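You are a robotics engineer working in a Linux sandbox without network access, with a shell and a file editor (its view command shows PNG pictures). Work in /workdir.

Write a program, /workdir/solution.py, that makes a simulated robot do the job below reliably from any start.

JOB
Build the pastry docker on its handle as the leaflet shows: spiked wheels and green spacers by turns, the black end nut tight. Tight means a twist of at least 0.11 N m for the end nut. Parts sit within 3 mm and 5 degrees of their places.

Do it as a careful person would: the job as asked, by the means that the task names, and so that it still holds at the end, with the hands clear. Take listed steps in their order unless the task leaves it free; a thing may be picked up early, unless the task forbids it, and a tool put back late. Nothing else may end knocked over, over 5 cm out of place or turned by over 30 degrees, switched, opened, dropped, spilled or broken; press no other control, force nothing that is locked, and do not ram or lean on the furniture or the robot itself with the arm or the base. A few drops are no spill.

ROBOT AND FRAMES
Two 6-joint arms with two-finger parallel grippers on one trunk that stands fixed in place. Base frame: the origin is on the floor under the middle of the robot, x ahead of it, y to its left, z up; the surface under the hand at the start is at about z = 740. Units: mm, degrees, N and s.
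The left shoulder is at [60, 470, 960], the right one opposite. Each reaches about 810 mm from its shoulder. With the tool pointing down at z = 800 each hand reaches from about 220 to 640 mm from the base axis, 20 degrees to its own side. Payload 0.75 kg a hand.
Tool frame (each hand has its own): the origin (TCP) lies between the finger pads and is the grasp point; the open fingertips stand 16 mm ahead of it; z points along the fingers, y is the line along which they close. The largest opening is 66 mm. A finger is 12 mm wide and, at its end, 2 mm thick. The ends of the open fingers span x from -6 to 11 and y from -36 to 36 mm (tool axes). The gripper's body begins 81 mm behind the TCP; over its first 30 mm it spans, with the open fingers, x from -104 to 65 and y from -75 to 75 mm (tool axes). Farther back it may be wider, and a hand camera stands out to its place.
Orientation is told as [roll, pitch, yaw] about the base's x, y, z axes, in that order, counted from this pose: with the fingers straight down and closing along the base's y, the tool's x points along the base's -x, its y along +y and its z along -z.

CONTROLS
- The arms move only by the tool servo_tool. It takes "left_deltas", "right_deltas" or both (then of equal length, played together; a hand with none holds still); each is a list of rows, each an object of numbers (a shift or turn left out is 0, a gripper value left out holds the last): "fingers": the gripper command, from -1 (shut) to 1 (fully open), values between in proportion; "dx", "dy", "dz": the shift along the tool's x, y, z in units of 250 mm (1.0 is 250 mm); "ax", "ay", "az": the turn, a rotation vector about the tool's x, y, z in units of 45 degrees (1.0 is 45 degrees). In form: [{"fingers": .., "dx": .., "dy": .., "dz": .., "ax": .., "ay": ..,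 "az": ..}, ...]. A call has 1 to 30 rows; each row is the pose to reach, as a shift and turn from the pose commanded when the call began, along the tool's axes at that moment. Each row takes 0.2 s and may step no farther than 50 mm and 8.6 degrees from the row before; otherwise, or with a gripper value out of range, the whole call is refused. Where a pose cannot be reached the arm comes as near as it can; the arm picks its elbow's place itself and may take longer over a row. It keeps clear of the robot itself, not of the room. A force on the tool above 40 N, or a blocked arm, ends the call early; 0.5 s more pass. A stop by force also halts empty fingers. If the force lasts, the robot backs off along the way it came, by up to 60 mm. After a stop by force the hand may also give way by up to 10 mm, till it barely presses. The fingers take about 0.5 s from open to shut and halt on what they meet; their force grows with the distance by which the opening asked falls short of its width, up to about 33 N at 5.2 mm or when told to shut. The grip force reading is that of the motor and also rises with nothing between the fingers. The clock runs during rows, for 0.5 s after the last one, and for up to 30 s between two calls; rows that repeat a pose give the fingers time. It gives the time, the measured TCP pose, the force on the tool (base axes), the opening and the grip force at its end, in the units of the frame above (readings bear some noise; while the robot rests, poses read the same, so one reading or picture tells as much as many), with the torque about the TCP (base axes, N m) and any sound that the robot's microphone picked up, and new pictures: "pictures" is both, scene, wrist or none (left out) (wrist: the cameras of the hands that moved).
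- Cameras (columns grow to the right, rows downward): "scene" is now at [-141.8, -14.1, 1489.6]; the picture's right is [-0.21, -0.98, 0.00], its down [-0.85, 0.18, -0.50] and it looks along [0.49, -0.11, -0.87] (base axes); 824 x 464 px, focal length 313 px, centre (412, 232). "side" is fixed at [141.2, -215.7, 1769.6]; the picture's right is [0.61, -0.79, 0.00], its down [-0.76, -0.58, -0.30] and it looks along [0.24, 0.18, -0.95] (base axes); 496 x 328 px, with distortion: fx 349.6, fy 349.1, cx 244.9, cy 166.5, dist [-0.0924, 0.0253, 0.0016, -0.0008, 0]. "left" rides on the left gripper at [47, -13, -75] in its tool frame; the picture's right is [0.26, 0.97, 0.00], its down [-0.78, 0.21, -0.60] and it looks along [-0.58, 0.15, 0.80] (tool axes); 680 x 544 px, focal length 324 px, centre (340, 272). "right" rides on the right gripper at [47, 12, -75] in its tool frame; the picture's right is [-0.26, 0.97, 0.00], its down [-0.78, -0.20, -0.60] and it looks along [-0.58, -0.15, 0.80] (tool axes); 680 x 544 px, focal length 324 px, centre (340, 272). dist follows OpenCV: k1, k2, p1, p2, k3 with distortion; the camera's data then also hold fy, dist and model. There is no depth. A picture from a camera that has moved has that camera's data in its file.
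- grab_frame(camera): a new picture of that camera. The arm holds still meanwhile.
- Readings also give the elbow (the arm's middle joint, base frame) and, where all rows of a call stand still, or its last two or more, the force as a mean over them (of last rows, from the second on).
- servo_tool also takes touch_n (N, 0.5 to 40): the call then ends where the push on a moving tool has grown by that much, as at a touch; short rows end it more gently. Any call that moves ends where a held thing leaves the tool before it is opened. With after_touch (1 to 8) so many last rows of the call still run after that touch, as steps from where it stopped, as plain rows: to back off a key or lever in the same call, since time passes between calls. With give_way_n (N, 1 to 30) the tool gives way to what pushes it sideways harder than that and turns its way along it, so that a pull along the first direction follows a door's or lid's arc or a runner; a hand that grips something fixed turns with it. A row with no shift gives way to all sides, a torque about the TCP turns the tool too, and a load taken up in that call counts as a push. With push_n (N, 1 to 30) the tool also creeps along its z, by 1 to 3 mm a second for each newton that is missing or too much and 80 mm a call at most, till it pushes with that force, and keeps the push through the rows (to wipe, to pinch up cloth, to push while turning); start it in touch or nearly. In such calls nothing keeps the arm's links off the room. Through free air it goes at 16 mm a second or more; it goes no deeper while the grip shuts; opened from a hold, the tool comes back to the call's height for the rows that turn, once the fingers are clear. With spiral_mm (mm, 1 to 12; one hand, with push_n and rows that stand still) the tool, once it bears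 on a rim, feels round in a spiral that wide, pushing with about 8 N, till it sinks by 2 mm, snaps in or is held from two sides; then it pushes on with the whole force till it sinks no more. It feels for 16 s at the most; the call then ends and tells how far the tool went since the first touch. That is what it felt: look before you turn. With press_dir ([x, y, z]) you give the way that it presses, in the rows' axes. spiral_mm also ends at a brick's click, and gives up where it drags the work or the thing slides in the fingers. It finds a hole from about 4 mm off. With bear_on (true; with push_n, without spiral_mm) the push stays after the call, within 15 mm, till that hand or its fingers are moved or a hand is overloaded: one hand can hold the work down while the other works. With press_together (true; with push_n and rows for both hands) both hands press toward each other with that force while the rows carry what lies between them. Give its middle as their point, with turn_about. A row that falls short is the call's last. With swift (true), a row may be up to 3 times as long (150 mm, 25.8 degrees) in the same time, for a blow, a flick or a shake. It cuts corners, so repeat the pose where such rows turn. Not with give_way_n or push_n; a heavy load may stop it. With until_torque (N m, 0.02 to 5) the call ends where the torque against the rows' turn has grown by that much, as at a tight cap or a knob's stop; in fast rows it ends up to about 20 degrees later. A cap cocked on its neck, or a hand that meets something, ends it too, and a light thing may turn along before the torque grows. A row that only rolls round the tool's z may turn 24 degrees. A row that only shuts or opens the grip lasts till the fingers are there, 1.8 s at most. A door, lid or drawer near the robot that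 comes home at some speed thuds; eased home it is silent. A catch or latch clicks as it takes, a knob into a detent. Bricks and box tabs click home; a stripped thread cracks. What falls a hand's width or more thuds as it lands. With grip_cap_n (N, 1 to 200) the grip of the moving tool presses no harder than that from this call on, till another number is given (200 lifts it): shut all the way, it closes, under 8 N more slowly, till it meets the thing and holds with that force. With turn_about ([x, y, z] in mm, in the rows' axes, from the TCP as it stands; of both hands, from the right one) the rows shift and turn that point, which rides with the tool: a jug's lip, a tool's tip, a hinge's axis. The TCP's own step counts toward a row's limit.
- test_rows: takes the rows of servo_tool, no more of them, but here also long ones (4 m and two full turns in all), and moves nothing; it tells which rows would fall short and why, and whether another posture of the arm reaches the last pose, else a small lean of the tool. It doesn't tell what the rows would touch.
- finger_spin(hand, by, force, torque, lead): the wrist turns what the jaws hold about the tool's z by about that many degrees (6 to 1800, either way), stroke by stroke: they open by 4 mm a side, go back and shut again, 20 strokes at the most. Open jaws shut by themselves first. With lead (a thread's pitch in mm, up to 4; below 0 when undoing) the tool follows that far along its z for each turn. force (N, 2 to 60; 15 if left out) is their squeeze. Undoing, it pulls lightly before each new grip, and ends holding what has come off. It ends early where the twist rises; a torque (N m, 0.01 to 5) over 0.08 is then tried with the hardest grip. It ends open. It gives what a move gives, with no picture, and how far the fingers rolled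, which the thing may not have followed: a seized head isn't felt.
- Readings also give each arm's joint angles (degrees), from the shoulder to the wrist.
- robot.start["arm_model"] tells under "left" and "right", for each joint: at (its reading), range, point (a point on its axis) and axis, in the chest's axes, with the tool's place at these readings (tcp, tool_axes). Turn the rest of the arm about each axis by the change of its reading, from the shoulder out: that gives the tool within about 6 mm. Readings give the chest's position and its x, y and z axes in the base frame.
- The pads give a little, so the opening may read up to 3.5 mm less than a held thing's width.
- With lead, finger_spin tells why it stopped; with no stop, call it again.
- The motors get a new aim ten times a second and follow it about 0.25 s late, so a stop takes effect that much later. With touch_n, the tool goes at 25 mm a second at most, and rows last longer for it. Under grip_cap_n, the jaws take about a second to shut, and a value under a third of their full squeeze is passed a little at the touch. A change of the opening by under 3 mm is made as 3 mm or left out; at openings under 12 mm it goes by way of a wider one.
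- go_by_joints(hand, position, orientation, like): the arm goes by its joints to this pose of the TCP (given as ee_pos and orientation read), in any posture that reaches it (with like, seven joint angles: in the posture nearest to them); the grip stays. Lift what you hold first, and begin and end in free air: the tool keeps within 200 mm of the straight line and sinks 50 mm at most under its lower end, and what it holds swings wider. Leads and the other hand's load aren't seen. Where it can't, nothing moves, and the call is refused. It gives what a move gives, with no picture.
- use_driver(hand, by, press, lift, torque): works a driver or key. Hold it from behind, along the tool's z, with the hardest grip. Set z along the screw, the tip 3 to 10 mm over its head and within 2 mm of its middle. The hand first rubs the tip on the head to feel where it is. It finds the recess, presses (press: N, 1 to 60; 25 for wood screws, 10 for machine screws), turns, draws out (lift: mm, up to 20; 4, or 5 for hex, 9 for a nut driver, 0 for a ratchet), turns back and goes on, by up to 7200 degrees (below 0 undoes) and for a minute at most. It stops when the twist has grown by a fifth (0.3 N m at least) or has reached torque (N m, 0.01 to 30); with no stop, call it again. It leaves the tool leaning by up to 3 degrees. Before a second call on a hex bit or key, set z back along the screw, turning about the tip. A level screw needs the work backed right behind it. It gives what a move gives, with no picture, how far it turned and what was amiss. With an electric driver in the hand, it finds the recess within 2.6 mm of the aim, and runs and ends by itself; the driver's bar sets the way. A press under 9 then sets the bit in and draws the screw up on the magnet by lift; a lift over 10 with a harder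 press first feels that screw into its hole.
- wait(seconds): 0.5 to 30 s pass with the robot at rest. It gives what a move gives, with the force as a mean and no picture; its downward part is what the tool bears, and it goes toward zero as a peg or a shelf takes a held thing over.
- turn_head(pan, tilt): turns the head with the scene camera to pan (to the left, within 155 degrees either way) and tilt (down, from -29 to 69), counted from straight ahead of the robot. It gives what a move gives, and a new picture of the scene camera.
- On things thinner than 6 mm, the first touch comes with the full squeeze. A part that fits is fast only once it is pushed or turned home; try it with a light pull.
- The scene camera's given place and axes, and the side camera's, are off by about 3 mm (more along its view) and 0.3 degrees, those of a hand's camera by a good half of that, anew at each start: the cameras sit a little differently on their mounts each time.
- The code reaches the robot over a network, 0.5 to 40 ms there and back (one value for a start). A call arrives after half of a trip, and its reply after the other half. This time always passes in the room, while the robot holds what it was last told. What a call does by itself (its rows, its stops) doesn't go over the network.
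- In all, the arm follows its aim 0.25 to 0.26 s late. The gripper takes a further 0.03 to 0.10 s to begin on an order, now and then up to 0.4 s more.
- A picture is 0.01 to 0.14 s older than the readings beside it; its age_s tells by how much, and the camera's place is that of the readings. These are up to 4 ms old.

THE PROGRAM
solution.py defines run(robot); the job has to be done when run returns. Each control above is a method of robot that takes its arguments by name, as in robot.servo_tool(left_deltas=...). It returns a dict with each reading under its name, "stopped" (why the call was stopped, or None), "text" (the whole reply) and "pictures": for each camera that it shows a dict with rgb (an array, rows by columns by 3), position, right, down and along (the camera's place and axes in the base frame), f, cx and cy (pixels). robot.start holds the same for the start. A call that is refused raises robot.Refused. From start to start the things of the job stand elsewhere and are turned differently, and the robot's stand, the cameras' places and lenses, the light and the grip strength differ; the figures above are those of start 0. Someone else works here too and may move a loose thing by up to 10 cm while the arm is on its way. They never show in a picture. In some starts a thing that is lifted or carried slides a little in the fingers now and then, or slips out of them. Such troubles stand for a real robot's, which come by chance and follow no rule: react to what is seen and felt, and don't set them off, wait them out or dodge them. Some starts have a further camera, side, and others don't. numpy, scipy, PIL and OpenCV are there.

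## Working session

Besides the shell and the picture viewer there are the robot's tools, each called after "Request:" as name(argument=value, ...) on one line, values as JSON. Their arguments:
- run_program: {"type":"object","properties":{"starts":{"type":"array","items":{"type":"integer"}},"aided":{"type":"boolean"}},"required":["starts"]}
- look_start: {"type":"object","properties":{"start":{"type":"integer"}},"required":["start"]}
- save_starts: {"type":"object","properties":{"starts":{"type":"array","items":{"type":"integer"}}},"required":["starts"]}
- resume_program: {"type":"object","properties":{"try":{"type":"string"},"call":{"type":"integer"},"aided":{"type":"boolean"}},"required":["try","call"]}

Start 0 reads:
clock: 0.0
left_ee_pos: [337.1, 109.4, 1016.5]
left_orientation: [0.6, 0.4, -0.1]
left_wrist_force: [-0.2, 0.0, -0.4]
left_wrist_torque: [0.01, 0.0, -0.01]
left_opening: 66.0
left_grasp_force: 0.1
left_joint angles: [52.5, 19.8, 0.0, 71.3, 0.0, 89.7, 52.4]
left_elbow: [156.0, 345.0, 1221.9]
right_ee_pos: [312.4, -167.9, 1078.9]
right_orientation: [-0.5, 0.3, -0.1]
right_wrist_force: [-0.9, -0.6, -0.1]
right_wrist_torque: [-0.01, -0.03, -0.05]
right_opening: 66.0
right_grasp_force: 0.0
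right_joint angles: [50.2, 7.4, 0.0, 77.1, -0.1, 96.1, 50.1]
right_elbow: [121.9, -395.0, 1250.1]
chest position: [-0.1, -0.1, 959.9]
chest axes: [[1.0, -0.0004, 0.0], [0.0004, 1.0, 0.0], [0.0, 0.0, 1.0]]
head pan, tilt: [-12.2, 60.0]
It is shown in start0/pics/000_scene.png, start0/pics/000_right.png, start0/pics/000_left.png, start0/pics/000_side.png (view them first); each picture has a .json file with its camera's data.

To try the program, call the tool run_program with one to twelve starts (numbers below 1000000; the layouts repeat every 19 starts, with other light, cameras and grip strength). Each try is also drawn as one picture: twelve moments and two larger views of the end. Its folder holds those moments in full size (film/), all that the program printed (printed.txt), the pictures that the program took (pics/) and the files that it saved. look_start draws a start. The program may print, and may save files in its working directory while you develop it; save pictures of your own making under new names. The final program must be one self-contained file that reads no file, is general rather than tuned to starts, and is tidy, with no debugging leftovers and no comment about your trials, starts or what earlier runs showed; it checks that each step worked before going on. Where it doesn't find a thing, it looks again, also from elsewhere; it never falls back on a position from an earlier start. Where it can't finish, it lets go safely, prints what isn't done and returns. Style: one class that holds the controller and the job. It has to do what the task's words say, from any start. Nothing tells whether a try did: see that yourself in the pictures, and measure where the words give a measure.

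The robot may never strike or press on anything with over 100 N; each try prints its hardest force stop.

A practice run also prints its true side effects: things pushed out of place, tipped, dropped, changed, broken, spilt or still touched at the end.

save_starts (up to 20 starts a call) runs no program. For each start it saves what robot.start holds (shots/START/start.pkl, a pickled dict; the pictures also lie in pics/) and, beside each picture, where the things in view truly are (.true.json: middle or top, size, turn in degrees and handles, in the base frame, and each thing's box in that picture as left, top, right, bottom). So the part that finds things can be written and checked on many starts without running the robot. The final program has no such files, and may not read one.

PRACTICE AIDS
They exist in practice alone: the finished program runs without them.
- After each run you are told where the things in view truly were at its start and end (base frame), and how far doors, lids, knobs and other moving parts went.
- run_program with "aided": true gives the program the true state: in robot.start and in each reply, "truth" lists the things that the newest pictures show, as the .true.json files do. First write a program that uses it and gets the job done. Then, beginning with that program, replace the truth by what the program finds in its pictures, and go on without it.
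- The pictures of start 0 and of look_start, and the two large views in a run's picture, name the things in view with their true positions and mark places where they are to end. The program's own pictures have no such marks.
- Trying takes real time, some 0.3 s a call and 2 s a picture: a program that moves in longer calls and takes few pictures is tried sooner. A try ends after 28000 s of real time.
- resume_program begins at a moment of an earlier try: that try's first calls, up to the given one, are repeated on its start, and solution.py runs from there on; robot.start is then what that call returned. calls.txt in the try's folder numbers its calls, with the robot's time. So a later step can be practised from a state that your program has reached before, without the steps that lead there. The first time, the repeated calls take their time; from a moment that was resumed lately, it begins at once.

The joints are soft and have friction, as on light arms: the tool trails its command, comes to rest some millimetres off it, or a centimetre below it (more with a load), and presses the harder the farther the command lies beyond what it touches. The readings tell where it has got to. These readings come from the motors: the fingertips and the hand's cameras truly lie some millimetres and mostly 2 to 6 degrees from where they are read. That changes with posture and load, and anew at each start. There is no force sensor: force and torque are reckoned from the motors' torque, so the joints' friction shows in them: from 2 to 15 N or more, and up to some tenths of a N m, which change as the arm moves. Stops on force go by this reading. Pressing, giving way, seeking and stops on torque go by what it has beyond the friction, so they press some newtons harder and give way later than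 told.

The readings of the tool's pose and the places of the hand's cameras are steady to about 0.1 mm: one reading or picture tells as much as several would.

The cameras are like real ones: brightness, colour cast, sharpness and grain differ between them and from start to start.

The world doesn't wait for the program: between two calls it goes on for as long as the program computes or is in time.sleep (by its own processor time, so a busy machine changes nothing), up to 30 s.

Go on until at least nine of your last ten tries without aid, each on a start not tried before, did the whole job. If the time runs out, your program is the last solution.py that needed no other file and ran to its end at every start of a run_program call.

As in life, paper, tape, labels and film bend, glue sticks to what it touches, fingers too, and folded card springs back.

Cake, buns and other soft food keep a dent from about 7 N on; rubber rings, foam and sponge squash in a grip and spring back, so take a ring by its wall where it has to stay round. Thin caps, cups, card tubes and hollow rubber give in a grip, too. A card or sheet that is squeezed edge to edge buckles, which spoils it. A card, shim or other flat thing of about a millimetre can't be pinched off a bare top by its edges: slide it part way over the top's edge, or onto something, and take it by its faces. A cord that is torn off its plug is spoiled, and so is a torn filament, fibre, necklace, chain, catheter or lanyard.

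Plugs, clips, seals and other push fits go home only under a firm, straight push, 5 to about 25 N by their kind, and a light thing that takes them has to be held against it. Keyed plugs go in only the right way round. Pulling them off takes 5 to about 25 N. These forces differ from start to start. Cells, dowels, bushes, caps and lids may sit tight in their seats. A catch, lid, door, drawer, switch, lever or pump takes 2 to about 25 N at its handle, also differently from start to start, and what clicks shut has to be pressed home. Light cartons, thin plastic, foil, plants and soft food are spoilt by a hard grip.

```bash
cd /workdir; ls -laR . | head -50; cat start0/pics/*.json; nproc; free -g; python3 -c "import cv2, scipy, numpy; print(cv2.__version__, scipy.__version__, numpy.__version__)"
```

```text
.:
total 16
drwxr-xr-x  4 agent agent 4096 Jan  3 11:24 .
drwxr-xr-x 22 root  root  4096 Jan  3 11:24 ..
drwxr-xr-x  2 agent agent 4096 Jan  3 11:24 pics
drwxr-xr-x  3 agent agent 4096 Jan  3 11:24 start0

./pics:
total 8
drwxr-xr-x 2 agent agent 4096 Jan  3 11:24 .
drwxr-xr-x 4 agent agent 4096 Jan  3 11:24 ..

./start0:
total 12
drwxr-xr-x 3 agent agent 4096 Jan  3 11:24 .
drwxr-xr-x 4 agent agent 4096 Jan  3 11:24 ..
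drwxr-xr-x 2 agent agent 4096 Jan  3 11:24 pics

./start0/pics:
total 1888
drwxr-xr-x 2 agent agent   4096 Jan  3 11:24 .
drwxr-xr-x 3 agent agent   4096 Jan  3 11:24 ..
-rw-r--r-- 1 agent agent    195 Jan  1  1970 000_left.json
-rw-r--r-- 1 agent agent 527120 Jan  1  1970 000_left.png
-rw-r--r-- 1 agent agent    199 Jan  1  1970 000_right.json
-rw-r--r-- 1 agent agent 593755 Jan  1  1970 000_right.png
-rw-r--r-- 1 agent agent    196 Jan  1  1970 000_scene.json
-rw-r--r-- 1 agent agent 514640 Jan  1  1970 000_scene.png
-rw-r--r-- 1 agent agent    275 Jan  1  1970 000_side.json
-rw-r--r-- 1 agent agent 267599 Jan  1  1970 000_side.png
{"position": [289.8, 96.8, 1092.3], "right": [-0.2546, 0.9669, 0.0128], "down": [0.7809, 0.1977, 0.5925], "along": [0.5704, 0.1609, -0.8055], "f": 323.6, "cx": 340.0, "cy": 272.0, "age_s": 0.133}{"position": [264.6, -153.6, 1154.6], "right": [0.2571, 0.9664, -0.0106], "down": [0.7791, -0.2007, 0.5938], "along": [0.5718, -0.1609, -0.8044], "f": 323.6, "cx": 340.0, "cy": 272.0, "age_s": 0.106}{"position": [-141.8, -14.1, 1489.6], "right": [-0.2118, -0.9773, 0.0], "down": [-0.8462, 0.1834, -0.5003], "along": [0.489, -0.106, -0.8658], "f": 313.3, "cx": 412.0, "cy": 232.0, "age_s": 0.103}{"position": [141.2, -215.7, 1769.6], "right": [0.6106, -0.792, 0.0], "down": [-0.7554, -0.5824, -0.3004], "along": [0.2379, 0.1834, -0.9538], "f": 349.6, "cx": 244.9, "cy": 166.5, "fy": 349.1, "dist": [-0.0924, 0.0253, 0.0016, -0.0008, 0], "model": "radial", "age_s": 0.122}2
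               total        used        free      shared  buff/cache   available
Mem:               3           0           3           0           0           3
Swap:              0           0           0
4.12.0 1.16.1 2.3.5
```

View /workdir/start0/pics/000_scene.png

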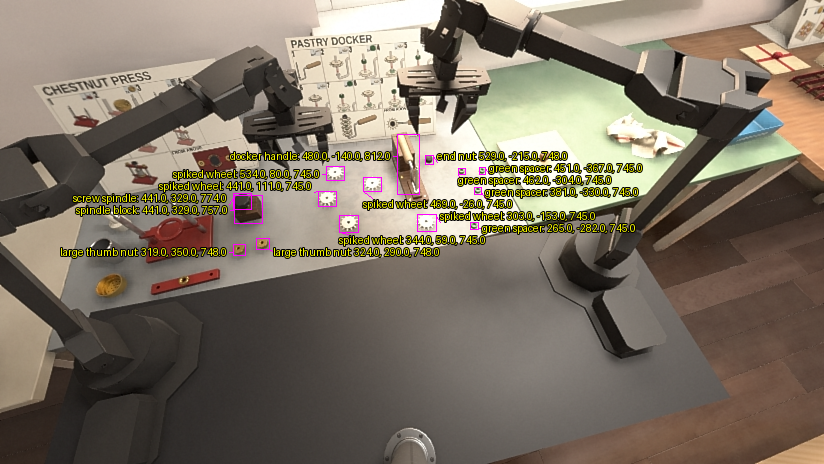

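View /workdir/start0/pics/000_right.png

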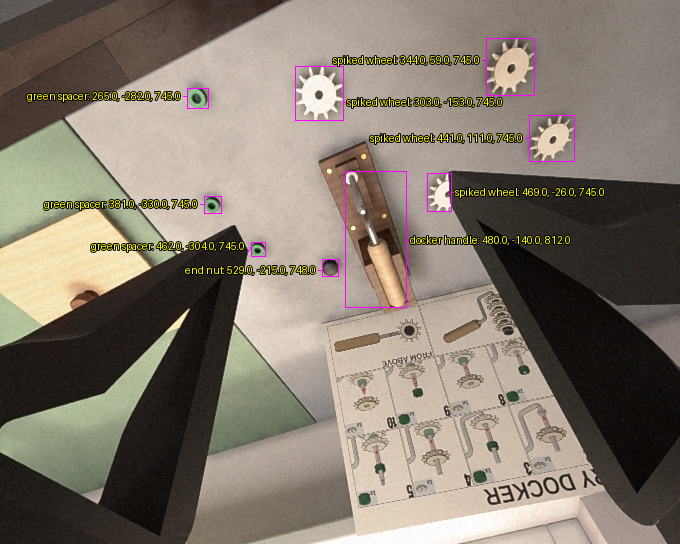

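View /workdir/start0/pics/000_left.png

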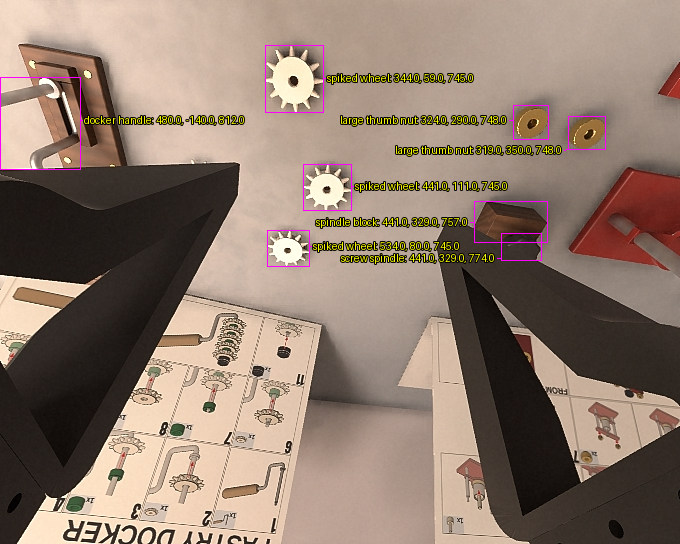

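View /workdir/start0/pics/000_side.png

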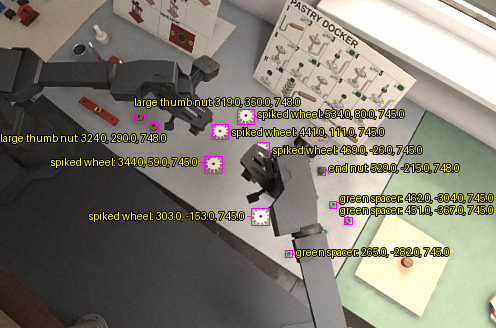

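Request:
save_starts(starts=[0,1,2,3,4,5,6,7,8,9,10,11,12,13,14,15,16,17,18])

```text
shots/0: start.pkl, pics/000_scene.true.json, pics/000_right.true.json, pics/000_left.true.json, pics/000_side.true.json
shots/1: start.pkl, pics/000_scene.true.json, pics/000_right.true.json, pics/000_left.true.json, pics/000_side.true.json
shots/2: start.pkl, pics/000_scene.true.json, pics/000_right.true.json, pics/000_left.true.json, pics/000_side.true.json
shots/3: start.pkl, pics/000_scene.true.json, pics/000_right.true.json, pics/000_left.true.json, pics/000_side.true.json
shots/4: start.pkl, pics/000_scene.true.json, pics/000_right.true.json, pics/000_left.true.json, pics/000_side.true.json
shots/5: start.pkl, pics/000_scene.true.json, pics/000_right.true.json, pics/000_left.true.json, pics/000_side.true.json
shots/6: start.pkl, pics/000_scene.true.json, pics/000_right.true.json, pics/000_left.true.json, pics/000_side.true.json
shots/7: start.pkl, pics/000_scene.true.json, pics/000_right.true.json, pics/000_left.true.json, pics/000_side.true.json
shots/8: start.pkl, pics/000_scene.true.json, pics/000_right.true.json, pics/000_left.true.json, pics/000_side.true.json
shots/9: start.pkl, pics/000_scene.true.json, pics/000_right.true.json, pics/000_left.true.json, pics/000_side.true.json
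shots/10: start.pkl, pics/000_scene.true.json, pics/000_right.true.json, pics/000_left.true.json, pics/000_side.true.json
shots/11: start.pkl, pics/000_scene.true.json, pics/000_right.true.json, pics/000_left.true.json, pics/000_side.true.json
shots/12: start.pkl, pics/000_scene.true.json, pics/000_right.true.json, pics/000_left.true.json, pics/000_side.true.json
shots/13: start.pkl, pics/000_scene.true.json, pics/000_right.true.json, pics/000_left.true.json, pics/000_side.true.json
shots/14: start.pkl, pics/000_scene.true.json, pics/000_right.true.json, pics/000_left.true.json, pics/000_side.true.json
shots/15: start.pkl, pics/000_scene.true.json, pics/000_right.true.json, pics/000_left.true.json, pics/000_side.true.json
shots/16: start.pkl, pics/000_scene.true.json, pics/000_right.true.json, pics/000_left.true.json, pics/000_side.true.json
shots/17: start.pkl, pics/000_scene.true.json, pics/000_right.true.json, pics/000_left.true.json, pics/000_side.true.json
shots/18: start.pkl, pics/000_scene.true.json, pics/000_right.true.json, pics/000_left.true.json, pics/000_side.true.json
```

```bash
cd /workdir; ls shots/0 shots/0/pics; cat shots/0/pics/000_scene.true.json; python3 -c "
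import pickle
d=pickle.load(open('shots/0/start.pkl','rb'))
for k,v in d.items():
    if k!='pictures': print(k, ':', v)
    else:
        for c,p in v.items(): print(c, {a:(b if a!='rgb' else b.shape) for a,b in p.items()})
"
```

```text
shots/0:
pics
start.pkl

shots/0/pics:
000_left.json
000_left.png
000_left.true.json
000_right.json
000_right.png
000_right.true.json
000_scene.json
000_scene.png
000_scene.true.json
000_side.json
000_side.png
000_side.true.json
{"time_s": 0.0, "things": [{"name": "spiked wheel", "centre": [303.0, -153.0, 745.0], "size": [54.0, 54.0, 10.0], "yaw": -118.0, "tilt": 0, "foot_top_z": [740.0, 750.0], "box": [417, 214, 436, 231]}, {"name": "green spacer", "centre": [451.0, -367.0, 745.0], "size": [19.0, 19.0, 10.0], "yaw": 100.0, "tilt": 0, "foot_top_z": [740.0, 750.0], "box": [479, 167, 485, 174]}, {"name": "spiked wheel", "centre": [344.0, 59.0, 745.0], "size": [54.0, 54.0, 10.0], "yaw": -77.0, "tilt": 0, "foot_top_z": [740.0, 750.0], "box": [339, 215, 358, 232]}, {"name": "green spacer", "centre": [265.0, -282.0, 745.0], "size": [19.0, 19.0, 10.0], "yaw": 55.0, "tilt": 0, "foot_top_z": [740.0, 750.0], "box": [470, 222, 478, 229]}, {"name": "spiked wheel", "centre": [469.0, -26.0, 745.0], "size": [54.0, 54.0, 10.0], "yaw": 113.0, "tilt": 0, "foot_top_z": [740.0, 750.0], "box": [363, 177, 381, 191]}, {"name": "green spacer", "centre": [462.0, -304.0, 745.0], "size": [19.0, 19.0, 10.0], "yaw": -73.0, "tilt": 0, "foot_top_z": [740.0, 750.0], "box": [458, 168, 465, 174]}, {"name": "spiked wheel", "centre": [441.0, 111.0, 745.0], "size": [54.0, 54.0, 10.0], "yaw": -141.0, "tilt": 0, "foot_top_z": [740.0, 750.0], "box": [318, 191, 336, 206]}, {"name": "green spacer", "centre": [381.0, -330.0, 745.0], "size": [19.0, 19.0, 10.0], "yaw": -133.0, "tilt":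 0, "foot_top_z": [740.0, 750.0], "box": [474, 187, 481, 194]}, {"name": "spiked wheel", "centre": [534.0, 80.0, 745.0], "size": [54.0, 54.0, 10.0], "yaw": 93.0, "tilt": 0, "foot_top_z": [740.0, 750.0], "box": [326, 166, 344, 180]}, {"name": "end nut", "centre": [529.0, -215.0, 748.0], "size": [25.0, 25.0, 16.0], "yaw": -48.0, "tilt": 0, "foot_top_z": [740.0, 756.0], "box": [425, 155, 433, 164]}, {"name": "large thumb nut", "centre": [324.0, 290.0, 748.0], "size": [28.0, 28.0, 16.0], "yaw": -86.0, "tilt": 0, "foot_top_z": [740.0, 756.0], "box": [256, 238, 269, 249]}, {"name": "docker handle", "centre": [480.0, -140.0, 812.0], "size": [24.0, 184.0, 122.0], "yaw": -86.0, "tilt": 0, "foot_top_z": [751.0, 873.0], "box": [397, 134, 419, 194]}, {"name": "screw spindle", "centre": [441.0, 329.0, 774.0], "size": [44.0, 44.0, 58.0], "yaw": -86.0, "tilt": 0, "foot_top_z": [745.0, 803.0], "box": [233, 193, 251, 209]}, {"name": "spindle block", "centre": [441.0, 329.0, 757.0], "size": [60.0, 60.0, 34.0], "yaw": -86.0, "tilt": 0, "foot_top_z": [740.0, 774.0], "box": [234, 195, 262, 223]}, {"name": "large thumb nut", "centre": [319.0, 350.0, 748.0], "size": [28.0, 28.0, 16.0], "yaw": -86.0, "tilt": 0, "foot_top_z": [740.0, 756.0], "box": [233, 244, 245, 255]}]}stopped : None
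text : clock: 0.0
left_ee_pos: [337.1, 109.4, 1016.5]
left_orientation: [0.6, 0.4, -0.1]
left_wrist_force: [-0.2, 0.0, -0.4]
left_wrist_torque: [0.01, 0.0, -0.01]
left_opening: 66.0
left_grasp_force: 0.1
left_joint angles: [52.5, 19.8, 0.0, 71.3, 0.0, 89.7, 52.4]
left_elbow: [156.0, 345.0, 1221.9]
right_ee_pos: [312.4, -167.9, 1078.9]
right_orientation: [-0.5, 0.3, -0.1]
right_wrist_force: [-0.9, -0.6, -0.1]
right_wrist_torque: [-0.01, -0.03, -0.05]
right_opening: 66.0
right_grasp_force: 0.0
right_joint angles: [50.2, 7.4, 0.0, 77.1, -0.1, 96.1, 50.1]
right_elbow: [121.9, -395.0, 1250.1]
chest position: [-0.1, -0.1, 959.9]
chest axes: [[1.0, -0.0004, 0.0], [0.0004, 1.0, 0.0], [0.0, 0.0, 1.0]]
head pan, tilt: [-12.2, 60.0]
clock : 0.0
left_ee_pos : [337.1, 109.4, 1016.5]
left_orientation : [0.6, 0.4, -0.1]
left_wrist_force : [-0.2, 0.0, -0.4]
left_wrist_torque : [0.01, 0.0, -0.01]
left_opening : 66.0
left_grasp_force : 0.1
left_joint angles : [52.5, 19.8, 0.0, 71.3, 0.0, 89.7, 52.4]
left_elbow : [156.0, 345.0, 1221.9]
right_ee_pos : [312.4, -167.9, 1078.9]
right_orientation : [-0.5, 0.3, -0.1]
right_wrist_force : [-0.9, -0.6, -0.1]
right_wrist_torque : [-0.01, -0.03, -0.05]
right_opening : 66.0
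right_grasp_force : 0.0
right_joint angles : [50.2, 7.4, 0.0, 77.1, -0.1, 96.1, 50.1]
right_elbow : [121.9, -395.0, 1250.1]
chest position : [-0.1, -0.1, 959.9]
chest axes : [[1.0, -0.0004, 0.0], [0.0004, 1.0, 0.0], [0.0, 0.0, 1.0]]
head pan, tilt : [-12.2, 60.0]
scene {'position': array([-141.8,  -14.1, 1489.6]), 'right': array([-0.2118, -0.9773,  0.    ]), 'down': array([-0.8462,  0.1834, -0.5003]), 'along': array([ 0.489 , -0.106 , -0.8658]), 'f': 313.3, 'cx': 412.0, 'cy': 232.0, 'age_s': 0.103, 'rgb': (464, 824, 3)}
right {'position': array([ 264.6, -153.6, 1154.6]), 'right': array([ 0.2571,  0.9664, -0.0106]), 'down': array([ 0.7791, -0.2007,  0.5938]), 'along': array([ 0.5718, -0.1609, -0.8044]), 'f': 323.6, 'cx': 340.0, 'cy': 272.0, 'age_s': 0.106, 'rgb': (544, 680, 3)}
left {'position': array([ 289.8,   96.8, 1092.3]), 'right': array([-0.2546,  0.9669,  0.0128]), 'down': array([0.7809, 0.1977, 0.5925]), 'along': array([ 0.5704,  0.1609, -0.8055]), 'f': 323.6, 'cx': 340.0, 'cy': 272.0, 'age_s': 0.133, 'rgb': (544, 680, 3)}
side {'position': array([ 141.2, -215.7, 1769.6]), 'right': array([ 0.6106, -0.792 ,  0.    ]), 'down': array([-0.7554, -0.5824, -0.3004]), 'along': array([ 0.2379,  0.1834, -0.9538]), 'f': 349.6, 'cx': 244.9, 'cy': 166.5, 'fy': 349.1, 'dist': array([-0.0924,  0.0253,  0.0016, -0.0008,  0.    ]), 'model': 'radial', 'age_s': 0.122, 'rgb': (328, 496, 3)}
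arm_model : {'left': {'at': [52.45, 19.77, 0.0, 71.35, -0.01, 89.7, 52.36], 'range': [[-175.0, 175.0], [-104.0, 70.0], [0.0, 0.0], [2.0, 178.0], [-175.0, 175.0], [-105.0, 126.0], [-175.0, 175.0]], 'point': [[60.0, 470.0, -48.1], [60.0, 470.0, 0.0], [60.0, 470.0, 0.0], [156.0, 345.1, 262.2], [277.9, 186.6, 258.3], [338.8, 107.3, 256.3], [337.9, 108.5, 151.6]], 'axis': [[0.0, 0.0, -1.0], [0.7928, 0.6094, 0.0], [0.0, 0.0, 0.0], [0.7928, 0.6094, 0.0], [-0.6093, 0.7927, 0.0195], [0.7928, 0.6094, 0.0001], [0.0086, -0.0113, 0.9999]], 'slides': [False, False, False, False, False, False, False], 'tcp': [337.1, 109.6, 56.6], 'tool_axes': [[-1.0, 0.0008, 0.0078], [0.0009, 0.9999, 0.0113], [-0.0078, 0.0113, -0.9999]]}, 'right': {'at': [50.16, 7.37, 0.0, 77.13, -0.07, 96.15, 50.14], 'range': [[-175.0, 175.0], [-104.0, 70.0], [0.0, 0.0], [2.0, 178.0], [-175.0, 175.0], [-105.0, 126.0], [-175.0, 175.0]], 'point': [[60.0, -470.0, -48.0], [60.0, -470.0, 0.0], [60.0, -470.0, 0.0], [122.5, -395.1, 289.9], [250.0, -242.3, 309.1], [313.8, -165.8, 318.7], [313.1, -166.8, 213.9]], 'axis': [[0.0, 0.0, 1.0], [-0.7678, 0.6407, 0.0], [0.0, 0.0, 0.0], [-0.7678, 0.6407, 0.0], [0.6377, 0.7643, 0.0959], [-0.7678, 0.6407, -0.0012], [-0.0063, -0.0094, -0.9999]], 'slides': [False, False, False, False, False, False, False], 'tcp': [312.6, -167.7, 118.9], 'tool_axes': [[-1.0, 0.0006, 0.0055], [0.0006, 1.0, -0.0094], [-0.0055, -0.0094, -0.9999]]}}
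```

```bash
cd /workdir; cat > truth.py <<'E'
import json,glob
def truth(s):
    out={}
    res=[]
    for f in glob.glob(f'shots/{s}/pics/000_*.true.json'):
        for t in json.load(open(f))['things']:
            k=(t['name'],tuple(t.get('centre',t.get('top',[0]))))
            if k not in out: out[k]=t
    return list(out.values())
if __name__=='__main__':
    import pickle
    for s in range(19):
        d=pickle.load(open(f'shots/{s}/start.pkl','rb'))
        print('---',s, d['left_ee_pos'], d['right_ee_pos'], d['head pan, tilt'], list(d['pictures']), d['chest position'], d['chest axes'][0])
        T=truth(s)
        for n in sorted(set(t['name'] for t in T)):
            print('  ',n,[ (t['centre'],t['yaw']) if n=='docker handle' else t['centre'] for t in T if t['name']==n], [t['size'] for t in T if t['name']==n][0])
E
python3 truth.py
```

```text
--- 0 [337.1, 109.4, 1016.5] [312.4, -167.9, 1078.9] [-12.2, 60.0] ['scene', 'right', 'left', 'side'] [-0.1, -0.1, 959.9] [1.0, -0.0004, 0.0]
   docker handle [([480.0, -140.0, 812.0], -86.0)] [24.0, 184.0, 122.0]
   end nut [[529.0, -215.0, 748.0]] [25.0, 25.0, 16.0]
   green spacer [[451.0, -367.0, 745.0], [265.0, -282.0, 745.0], [462.0, -304.0, 745.0], [381.0, -330.0, 745.0]] [19.0, 19.0, 10.0]
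   large thumb nut [[324.0, 290.0, 748.0], [319.0, 350.0, 748.0]] [28.0, 28.0, 16.0]
   screw spindle [[441.0, 329.0, 774.0]] [44.0, 44.0, 58.0]
   spiked wheel [[303.0, -153.0, 745.0], [344.0, 59.0, 745.0], [469.0, -26.0, 745.0], [441.0, 111.0, 745.0], [534.0, 80.0, 745.0]] [54.0, 54.0, 10.0]
   spindle block [[441.0, 329.0, 757.0]] [60.0, 60.0, 34.0]
--- 1 [260.4, 129.0, 1085.2] [328.5, -130.9, 1015.7] [-14.5, 58.0] ['scene', 'right', 'left', 'side'] [-0.0, 0.0, 960.1] [1.0, 0.0, 0.0]
   docker handle [([444.0, -118.0, 812.0], -95.0)] [24.0, 184.0, 122.0]
   docker leaflet [[715.0, -142.0, 873.0]] [420.0, 193.0, 265.0]
   end nut [[433.0, -223.0, 748.0]] [25.0, 25.0, 16.0]
   green spacer [[291.0, -214.0, 745.0], [339.0, -227.0, 745.0], [510.0, -212.0, 745.0], [238.0, -252.0, 745.0]] [19.0, 19.0, 10.0]
   large thumb nut [[358.0, 331.0, 748.0], [363.0, 391.0, 748.0]] [28.0, 28.0, 16.0]
   screw spindle [[480.0, 351.0, 774.0]] [44.0, 44.0, 58.0]
   spiked wheel [[250.0, -32.0, 745.0], [336.0, 144.0, 745.0], [428.0, 5.0, 745.0], [451.0, 119.0, 745.0], [531.0, 45.0, 745.0]] [54.0, 54.0, 10.0]
--- 2 [336.5, 110.2, 1016.2] [316.5, -158.4, 1036.6] [7.5, 60.1] ['scene', 'right', 'left', 'side'] [-0.2, 0.2, 960.0] [1.0, 0.0, 0.0]
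   docker handle [([452.0, -156.0, 812.0], -95.0)] [24.0, 184.0, 122.0]
   docker leaflet [[688.0, -130.0, 873.0]] [420.0, 193.0, 265.0]
   end nut [[500.0, -334.0, 748.0]] [25.0, 25.0, 16.0]
   green spacer [[298.0, -167.0, 745.0], [396.0, -351.0, 745.0], [352.0, -248.0, 745.0], [398.0, -252.0, 745.0]] [19.0, 19.0, 10.0]
   large thumb nut [[366.0, 293.0, 748.0], [371.0, 353.0, 748.0]] [28.0, 28.0, 16.0]
   screw spindle [[488.0, 313.0, 774.0]] [44.0, 44.0, 58.0]
   spiked wheel [[296.0, -36.0, 745.0], [312.0, 86.0, 745.0], [397.0, -31.0, 745.0], [453.0, 63.0, 745.0], [504.0, -44.0, 745.0]] [54.0, 54.0, 10.0]
   spindle block [[488.0, 313.0, 757.0]] [60.0, 60.0, 34.0]
--- 3 [301.2, 187.3, 1116.6] [340.7, -95.5, 1015.6] [8.6, 64.1] ['scene', 'right', 'left', 'side'] [-0.0, 0.0, 960.1] [1.0, 0.0, 0.0]
   docker handle [([417.0, -102.0, 812.0], -97.0)] [24.0, 184.0, 122.0]
   docker leaflet [[682.0, -139.0, 873.0]] [420.0, 193.0, 265.0]
   end nut [[484.0, -207.0, 748.0]] [25.0, 25.0, 16.0]
   green spacer [[331.0, -183.0, 745.0], [394.0, -234.0, 745.0], [288.0, -154.0, 745.0], [258.0, -189.0, 745.0]] [19.0, 19.0, 10.0]
   large thumb nut [[345.0, 349.0, 748.0], [352.0, 409.0, 748.0]] [28.0, 28.0, 16.0]
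   screw spindle [[468.0, 365.0, 774.0]] [44.0, 44.0, 58.0]
   spiked wheel [[270.0, 73.0, 745.0], [422.0, 190.0, 745.0], [409.0, 11.0, 745.0], [425.0, 97.0, 745.0], [496.0, -31.0, 745.0]] [54.0, 54.0, 10.0]
   spindle block [[468.0, 365.0, 757.0]] [60.0, 60.0, 34.0]
--- 4 [261.9, 124.2, 1098.1] [323.6, -143.6, 1017.6] [8.7, 57.5] ['scene', 'right', 'left', 'side'] [-0.0, 0.1, 960.1] [1.0, -0.0003, 0.0]
   docker handle [([447.0, -134.0, 812.0], -84.0)] [24.0, 184.0, 122.0]
   docker leaflet [[709.0, -12.0, 873.0]] [420.0, 193.0, 265.0]
   end nut [[434.0, -236.0, 748.0]] [25.0, 25.0, 16.0]
   green spacer [[286.0, -164.0, 745.0], [307.0, -214.0, 745.0], [526.0, -216.0, 745.0], [331.0, -322.0, 745.0]] [19.0, 19.0, 10.0]
   large thumb nut [[274.0, 289.0, 748.0], [267.0, 349.0, 748.0]] [28.0, 28.0, 16.0]
   screw spindle [[390.0, 332.0, 774.0]] [44.0, 44.0, 58.0]
   spiked wheel [[260.0, -52.0, 745.0], [254.0, 50.0, 745.0], [376.0, -19.0, 745.0], [429.0, 156.0, 745.0], [531.0, -21.0, 745.0]] [54.0, 54.0, 10.0]
   spindle block [[390.0, 332.0, 757.0]] [60.0, 60.0, 34.0]
--- 5 [335.9, 111.8, 1017.2] [337.2, -248.6, 1095.4] [-4.0, 59.6] ['scene', 'right', 'left', 'side'] [0.1, -0.0, 960.0] [1.0, 0.0, 0.0]
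   docker handle [([375.0, -171.0, 812.0], -96.0)] [24.0, 184.0, 122.0]
   docker leaflet [[622.0, -179.0, 873.0]] [420.0, 193.0, 265.0]
   end nut [[439.0, -326.0, 748.0]] [25.0, 25.0, 16.0]
   green spacer [[377.0, -257.0, 745.0], [253.0, -282.0, 745.0], [403.0, -370.0, 745.0], [282.0, -336.0, 745.0]] [19.0, 19.0, 10.0]
   large thumb nut [[295.0, 280.0, 748.0], [301.0, 339.0, 748.0]] [28.0, 28.0, 16.0]
   screw spindle [[418.0, 297.0, 774.0]] [44.0, 44.0, 58.0]
   spiked wheel [[229.0, -117.0, 745.0], [246.0, -36.0, 745.0], [343.0, -65.0, 745.0], [411.0, 97.0, 745.0], [451.0, -16.0, 745.0]] [54.0, 54.0, 10.0]
   spindle block [[418.0, 297.0, 757.0]] [60.0, 60.0, 34.0]
--- 6 [331.4, 124.9, 1016.1] [316.7, -158.6, 1082.1] [-5.7, 58.1] ['scene', 'right', 'left', 'side'] [-0.0, -0.0, 960.1] [1.0, 0.0, 0.0]
   docker handle [([504.0, -115.0, 812.0], -89.0)] [24.0, 184.0, 122.0]
   end nut [[596.0, -317.0, 748.0]] [25.0, 25.0, 16.0]
   green spacer [[302.0, -181.0, 745.0], [523.0, -337.0, 745.0], [411.0, -190.0, 745.0], [368.0, -206.0, 745.0]] [19.0, 19.0, 10.0]
   large thumb nut [[374.0, 323.0, 748.0], [373.0, 383.0, 748.0]] [28.0, 28.0, 16.0]
   screw spindle [[493.0, 355.0, 774.0]] [44.0, 44.0, 58.0]
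   spiked wheel [[329.0, -115.0, 745.0], [370.0, 48.0, 745.0], [459.0, 1.0, 745.0], [532.0, 99.0, 745.0], [548.0, -19.0, 745.0]] [54.0, 54.0, 10.0]
   spindle block [[493.0, 355.0, 757.0]] [60.0, 60.0, 34.0]
--- 7 [321.3, 148.7, 1017.6] [370.8, -193.5, 1016.5] [2.9, 55.4] ['scene', 'right', 'left', 'side'] [-0.1, -0.1, 959.9] [1.0, -0.0004, 0.0]
   docker handle [([496.0, -150.0, 812.0], -91.0)] [24.0, 184.0, 122.0]
   end nut [[556.0, -204.0, 748.0]] [25.0, 25.0, 16.0]
   green spacer [[488.0, -271.0, 745.0], [469.0, -223.0, 745.0], [311.0, -242.0, 745.0], [501.0, -330.0, 745.0]] [19.0, 19.0, 10.0]
   large thumb nut [[381.0, 293.0, 748.0], [383.0, 353.0, 748.0]] [28.0, 28.0, 16.0]
   press bridge [[330.0, 484.0, 749.0]] [156.0, 26.0, 18.0]
   screw spindle [[502.0, 320.0, 774.0]] [44.0, 44.0, 58.0]
   spiked wheel [[339.0, -58.0, 745.0], [308.0, 54.0, 745.0], [433.0, -50.0, 745.0], [394.0, 124.0, 745.0], [544.0, 25.0, 745.0]] [54.0, 54.0, 10.0]
   spindle block [[502.0, 320.0, 757.0]] [60.0, 60.0, 34.0]
--- 8 [332.3, 121.2, 1016.0] [332.2, -122.1, 1016.5] [0.9, 60.7] ['scene', 'right', 'left', 'side'] [-0.2, -0.0, 959.8] [1.0, 0.0, 0.0]
   docker handle [([439.0, -136.0, 812.0], -96.0)] [24.0, 184.0, 122.0]
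   docker leaflet [[727.0, -166.0, 873.0]] [420.0, 193.0, 265.0]
   end nut [[490.0, -228.0, 748.0]] [25.0, 25.0, 16.0]
   green spacer [[284.0, -213.0, 745.0], [218.0, -242.0, 745.0], [411.0, -214.0, 745.0], [508.0, -284.0, 745.0]] [19.0, 19.0, 10.0]
   large thumb nut [[361.0, 314.0, 748.0], [367.0, 374.0, 748.0]] [28.0, 28.0, 16.0]
   screw spindle [[483.0, 332.0, 774.0]] [44.0, 44.0, 58.0]
   spiked wheel [[273.0, -23.0, 745.0], [321.0, 116.0, 745.0], [403.0, -28.0, 745.0], [445.0, 96.0, 745.0], [521.0, 14.0, 745.0]] [54.0, 54.0, 10.0]
   spindle block [[483.0, 332.0, 757.0]] [60.0, 60.0, 34.0]
--- 9 [333.0, 121.7, 1050.5] [292.5, -199.8, 1109.0] [3.3, 52.8] ['scene', 'right', 'left', 'side'] [0.1, -0.1, 960.0] [1.0, 0.0, 0.0]
   docker handle [([417.0, -187.0, 812.0], -90.0)] [24.0, 184.0, 122.0]
   end nut [[405.0, -413.0, 748.0]] [25.0, 25.0, 16.0]
   green spacer [[251.0, -297.0, 745.0], [204.0, -384.0, 745.0], [324.0, -266.0, 745.0], [454.0, -248.0, 745.0]] [19.0, 19.0, 10.0]
   large thumb nut [[293.0, 252.0, 748.0], [293.0, 312.0, 748.0]] [28.0, 28.0, 16.0]
   screw spindle [[413.0, 283.0, 774.0]] [44.0, 44.0, 58.0]
   spiked wheel [[229.0, -44.0, 745.0], [428.0, 113.0, 745.0], [329.0, -94.0, 745.0], [443.0, 23.0, 745.0], [466.0, -73.0, 745.0]] [54.0, 54.0, 10.0]
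   spindle block [[413.0, 283.0, 757.0]] [60.0, 60.0, 34.0]
--- 10 [271.8, 102.8, 1086.6] [368.9, -197.6, 1036.8] [-5.0, 56.1] ['scene', 'right', 'left', 'side'] [0.0, 0.1, 960.1] [1.0, 0.0, 0.0]
   docker handle [([454.0, -124.0, 812.0], -85.0)] [24.0, 184.0, 122.0]
   docker leaflet [[742.0, -119.0, 873.0]] [420.0, 193.0, 265.0]
   end nut [[535.0, -227.0, 748.0]] [25.0, 25.0, 16.0]
   green spacer [[429.0, -253.0, 745.0], [374.0, -278.0, 745.0], [355.0, -219.0, 745.0], [530.0, -330.0, 745.0]] [19.0, 19.0, 10.0]
   large thumb nut [[292.0, 304.0, 748.0], [287.0, 364.0, 748.0]] [28.0, 28.0, 16.0]
   screw spindle [[409.0, 344.0, 774.0]] [44.0, 44.0, 58.0]
   spiked wheel [[272.0, -117.0, 745.0], [314.0, 108.0, 745.0], [417.0, -52.0, 745.0], [438.0, 97.0, 745.0], [539.0, 13.0, 745.0]] [54.0, 54.0, 10.0]
   spindle block [[409.0, 344.0, 757.0]] [60.0, 60.0, 34.0]
--- 11 [283.2, 62.8, 1083.0] [338.5, -245.0, 1100.8] [-10.3, 58.8] ['scene', 'right', 'left', 'side'] [-0.1, -0.0, 960.0] [1.0, 0.0, 0.0]
   docker handle [([441.0, -229.0, 812.0], -86.0)] [24.0, 184.0, 122.0]
   end nut [[504.0, -283.0, 748.0]] [25.0, 25.0, 16.0]
   green spacer [[461.0, -404.0, 745.0], [443.0, -308.0, 745.0], [368.0, -303.0, 745.0], [533.0, -394.0, 745.0]] [19.0, 19.0, 10.0]
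   large thumb nut [[291.0, 202.0, 748.0], [287.0, 262.0, 748.0]] [28.0, 28.0, 16.0]
   screw spindle [[409.0, 239.0, 774.0]] [44.0, 44.0, 58.0]
   spiked wheel [[286.0, -159.0, 745.0], [227.0, 3.0, 745.0], [371.0, -75.0, 745.0], [426.0, 63.0, 745.0], [473.0, -82.0, 745.0]] [54.0, 54.0, 10.0]
   spindle block [[409.0, 239.0, 757.0]] [60.0, 60.0, 34.0]
--- 12 [306.1, 179.4, 1068.3] [338.1, -105.4, 1045.7] [-3.0, 66.3] ['scene', 'right', 'left', 'side'] [-0.1, -0.1, 959.9] [1.0, -0.0003, 0.0]
   docker handle [([358.0, -89.0, 812.0], -96.0)] [24.0, 184.0, 122.0]
   docker leaflet [[656.0, -35.0, 873.0]] [420.0, 193.0, 265.0]
   end nut [[450.0, -193.0, 748.0]] [25.0, 25.0, 16.0]
   green spacer [[207.0, -103.0, 745.0], [295.0, -184.0, 745.0], [311.0, -247.0, 745.0], [391.0, -208.0, 745.0]] [19.0, 19.0, 10.0]
   large thumb nut [[279.0, 361.0, 748.0], [285.0, 421.0, 748.0]] [28.0, 28.0, 16.0]
   screw spindle [[401.0, 379.0, 774.0]] [44.0, 44.0, 58.0]
   spiked wheel [[222.0, 10.0, 745.0], [228.0, 158.0, 745.0], [329.0, 18.0, 745.0], [443.0, 202.0, 745.0], [440.0, 47.0, 745.0]] [54.0, 54.0, 10.0]
   spindle block [[401.0, 379.0, 757.0]] [60.0, 60.0, 34.0]
--- 13 [375.5, 183.7, 1016.2] [274.5, -93.6, 1082.3] [-2.1, 49.6] ['scene', 'right', 'left', 'side'] [0.0, -0.1, 960.0] [1.0, 0.0001, 0.0]
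   docker handle [([440.0, -81.0, 812.0], -83.0)] [24.0, 184.0, 122.0]
   docker leaflet [[727.0, 4.0, 873.0]] [420.0, 193.0, 265.0]
   end nut [[511.0, -154.0, 748.0]] [25.0, 25.0, 16.0]
   green spacer [[327.0, -222.0, 745.0], [325.0, -272.0, 745.0], [334.0, -168.0, 745.0], [585.0, -242.0, 745.0]] [19.0, 19.0, 10.0]
   large thumb nut [[265.0, 341.0, 748.0], [258.0, 401.0, 748.0]] [28.0, 28.0, 16.0]
   screw spindle [[381.0, 385.0, 774.0]] [44.0, 44.0, 58.0]
   spiked wheel [[258.0, -36.0, 745.0], [241.0, 76.0, 745.0], [343.0, 19.0, 745.0], [493.0, 187.0, 745.0], [518.0, 51.0, 745.0]] [54.0, 54.0, 10.0]
   spindle block [[381.0, 385.0, 757.0]] [60.0, 60.0, 34.0]
--- 14 [326.5, 137.8, 1016.3] [369.2, -195.7, 1017.9] [-23.0, 50.3] ['scene', 'right', 'left', 'side'] [0.2, -0.1, 960.1] [1.0, -0.0001, 0.0]
   docker handle [([472.0, -178.0, 812.0], -87.0)] [24.0, 184.0, 122.0]
   end nut [[519.0, -271.0, 748.0]] [25.0, 25.0, 16.0]
   green spacer [[327.0, -242.0, 745.0], [383.0, -289.0, 745.0], [472.0, -259.0, 745.0], [396.0, -411.0, 745.0]] [19.0, 19.0, 10.0]
   large thumb nut [[327.0, 256.0, 748.0], [325.0, 316.0, 748.0]] [28.0, 28.0, 16.0]
   press bridge [[264.0, 443.0, 749.0]] [156.0, 26.0, 18.0]
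   screw spindle [[446.0, 292.0, 774.0]] [44.0, 44.0, 58.0]
   spiked wheel [[282.0, -85.0, 745.0], [368.0, 7.0, 745.0], [422.0, -81.0, 745.0], [396.0, 110.0, 745.0], [455.0, 28.0, 745.0]] [54.0, 54.0, 10.0]
   spindle block [[446.0, 292.0, 757.0]] [60.0, 60.0, 34.0]
--- 15 [276.8, 86.9, 1063.2] [271.4, -103.3, 1059.4] [-14.6, 60.5] ['scene', 'right', 'left', 'side'] [0.1, -0.1, 960.0] [1.0, -0.0002, 0.0]
   docker handle [([444.0, -133.0, 812.0], -94.0)] [24.0, 184.0, 122.0]
   end nut [[473.0, -250.0, 748.0]] [25.0, 25.0, 16.0]
   green spacer [[371.0, -270.0, 745.0], [346.0, -227.0, 745.0], [474.0, -64.0, 745.0], [250.0, -210.0, 745.0]] [19.0, 19.0, 10.0]
   large thumb nut [[348.0, 314.0, 748.0], [352.0, 374.0, 748.0]] [28.0, 28.0, 16.0]
   screw spindle [[470.0, 336.0, 774.0]] [44.0, 44.0, 58.0]
   spiked wheel [[283.0, -83.0, 745.0], [290.0, 58.0, 745.0], [405.0, -11.0, 745.0], [489.0, 168.0, 745.0], [496.0, 1.0, 745.0]] [54.0, 54.0, 10.0]
   spindle block [[470.0, 336.0, 757.0]] [60.0, 60.0, 34.0]
--- 16 [277.1, 87.1, 1090.7] [333.5, -117.9, 1016.3] [5.9, 51.7] ['scene', 'right', 'left', 'side'] [0.1, 0.0, 960.0] [1.0, 0.0, 0.0]
   docker handle [([462.0, -135.0, 812.0], -94.0)] [24.0, 184.0, 122.0]
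   docker leaflet [[741.0, -147.0, 873.0]] [420.0, 193.0, 265.0]
   end nut [[485.0, -227.0, 748.0]] [25.0, 25.0, 16.0]
   green spacer [[379.0, -249.0, 745.0], [301.0, -260.0, 745.0], [496.0, -350.0, 745.0], [290.0, -349.0, 745.0]] [19.0, 19.0, 10.0]
   large thumb nut [[366.0, 312.0, 748.0]] [28.0, 28.0, 16.0]
   screw spindle [[487.0, 334.0, 774.0]] [44.0, 44.0, 58.0]
   spiked wheel [[268.0, -102.0, 745.0], [319.0, 71.0, 745.0], [400.0, -19.0, 745.0], [550.0, 107.0, 745.0], [520.0, 8.0, 745.0]] [54.0, 54.0, 10.0]
--- 17 [268.3, 111.2, 1089.6] [356.1, -220.0, 1072.8] [-28.1, 54.2] ['scene', 'right', 'left', 'side'] [-0.1, -0.1, 959.9] [1.0, 0.0, 0.0]
   docker handle [([447.0, -155.0, 812.0], -96.0)] [24.0, 184.0, 122.0]
   docker leaflet [[709.0, -215.0, 873.0]] [420.0, 193.0, 265.0]
   end nut [[480.0, -246.0, 748.0]] [25.0, 25.0, 16.0]
   green spacer [[264.0, -258.0, 745.0], [453.0, -381.0, 745.0], [466.0, -313.0, 745.0], [299.0, -370.0, 745.0]] [19.0, 19.0, 10.0]
   large thumb nut [[370.0, 296.0, 748.0], [376.0, 355.0, 748.0]] [28.0, 28.0, 16.0]
   screw spindle [[493.0, 313.0, 774.0]] [44.0, 44.0, 58.0]
   spiked wheel [[429.0, 5.0, 745.0], [289.0, 14.0, 745.0], [398.0, -77.0, 745.0], [373.0, 107.0, 745.0], [514.0, -49.0, 745.0]] [54.0, 54.0, 10.0]
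--- 18 [374.0, 187.9, 1017.1] [339.2, -102.1, 1016.0] [-1.2, 53.8] ['scene', 'right', 'left', 'side'] [-0.1, 0.0, 960.0] [1.0, 0.0, 0.0]
   docker handle [([475.0, -89.0, 812.0], -86.0)] [24.0, 184.0, 122.0]
   docker leaflet [[750.0, 25.0, 873.0]] [420.0, 193.0, 265.0]
   end nut [[526.0, -212.0, 748.0]] [25.0, 25.0, 16.0]
   green spacer [[328.0, -119.0, 745.0], [512.0, -324.0, 745.0], [464.0, -186.0, 745.0], [424.0, -230.0, 745.0]] [19.0, 19.0, 10.0]
   large thumb nut [[323.0, 342.0, 748.0], [319.0, 402.0, 748.0]] [28.0, 28.0, 16.0]
   screw spindle [[441.0, 380.0, 774.0]] [44.0, 44.0, 58.0]
   spiked wheel [[283.0, -48.0, 745.0], [331.0, 96.0, 745.0], [423.0, 70.0, 745.0], [476.0, 215.0, 745.0], [576.0, 24.0, 745.0]] [54.0, 54.0, 10.0]
   spindle block [[441.0, 380.0, 757.0]] [60.0, 60.0, 34.0]
```

```bash
cd /workdir; python3 -c "
from PIL import Image
import glob
for g in range(0,19,6):
    W=Image.new('RGB',(824*2,464*3))
    for i in range(g,min(19,g+6)):
        W.paste(Image.open(f'shots/{i}/pics/000_scene.png'),(824*((i-g)%2),464*((i-g)//2)))
    W.save(f'pics/scenes{g}.png')
"
```

```text
(no output)
```

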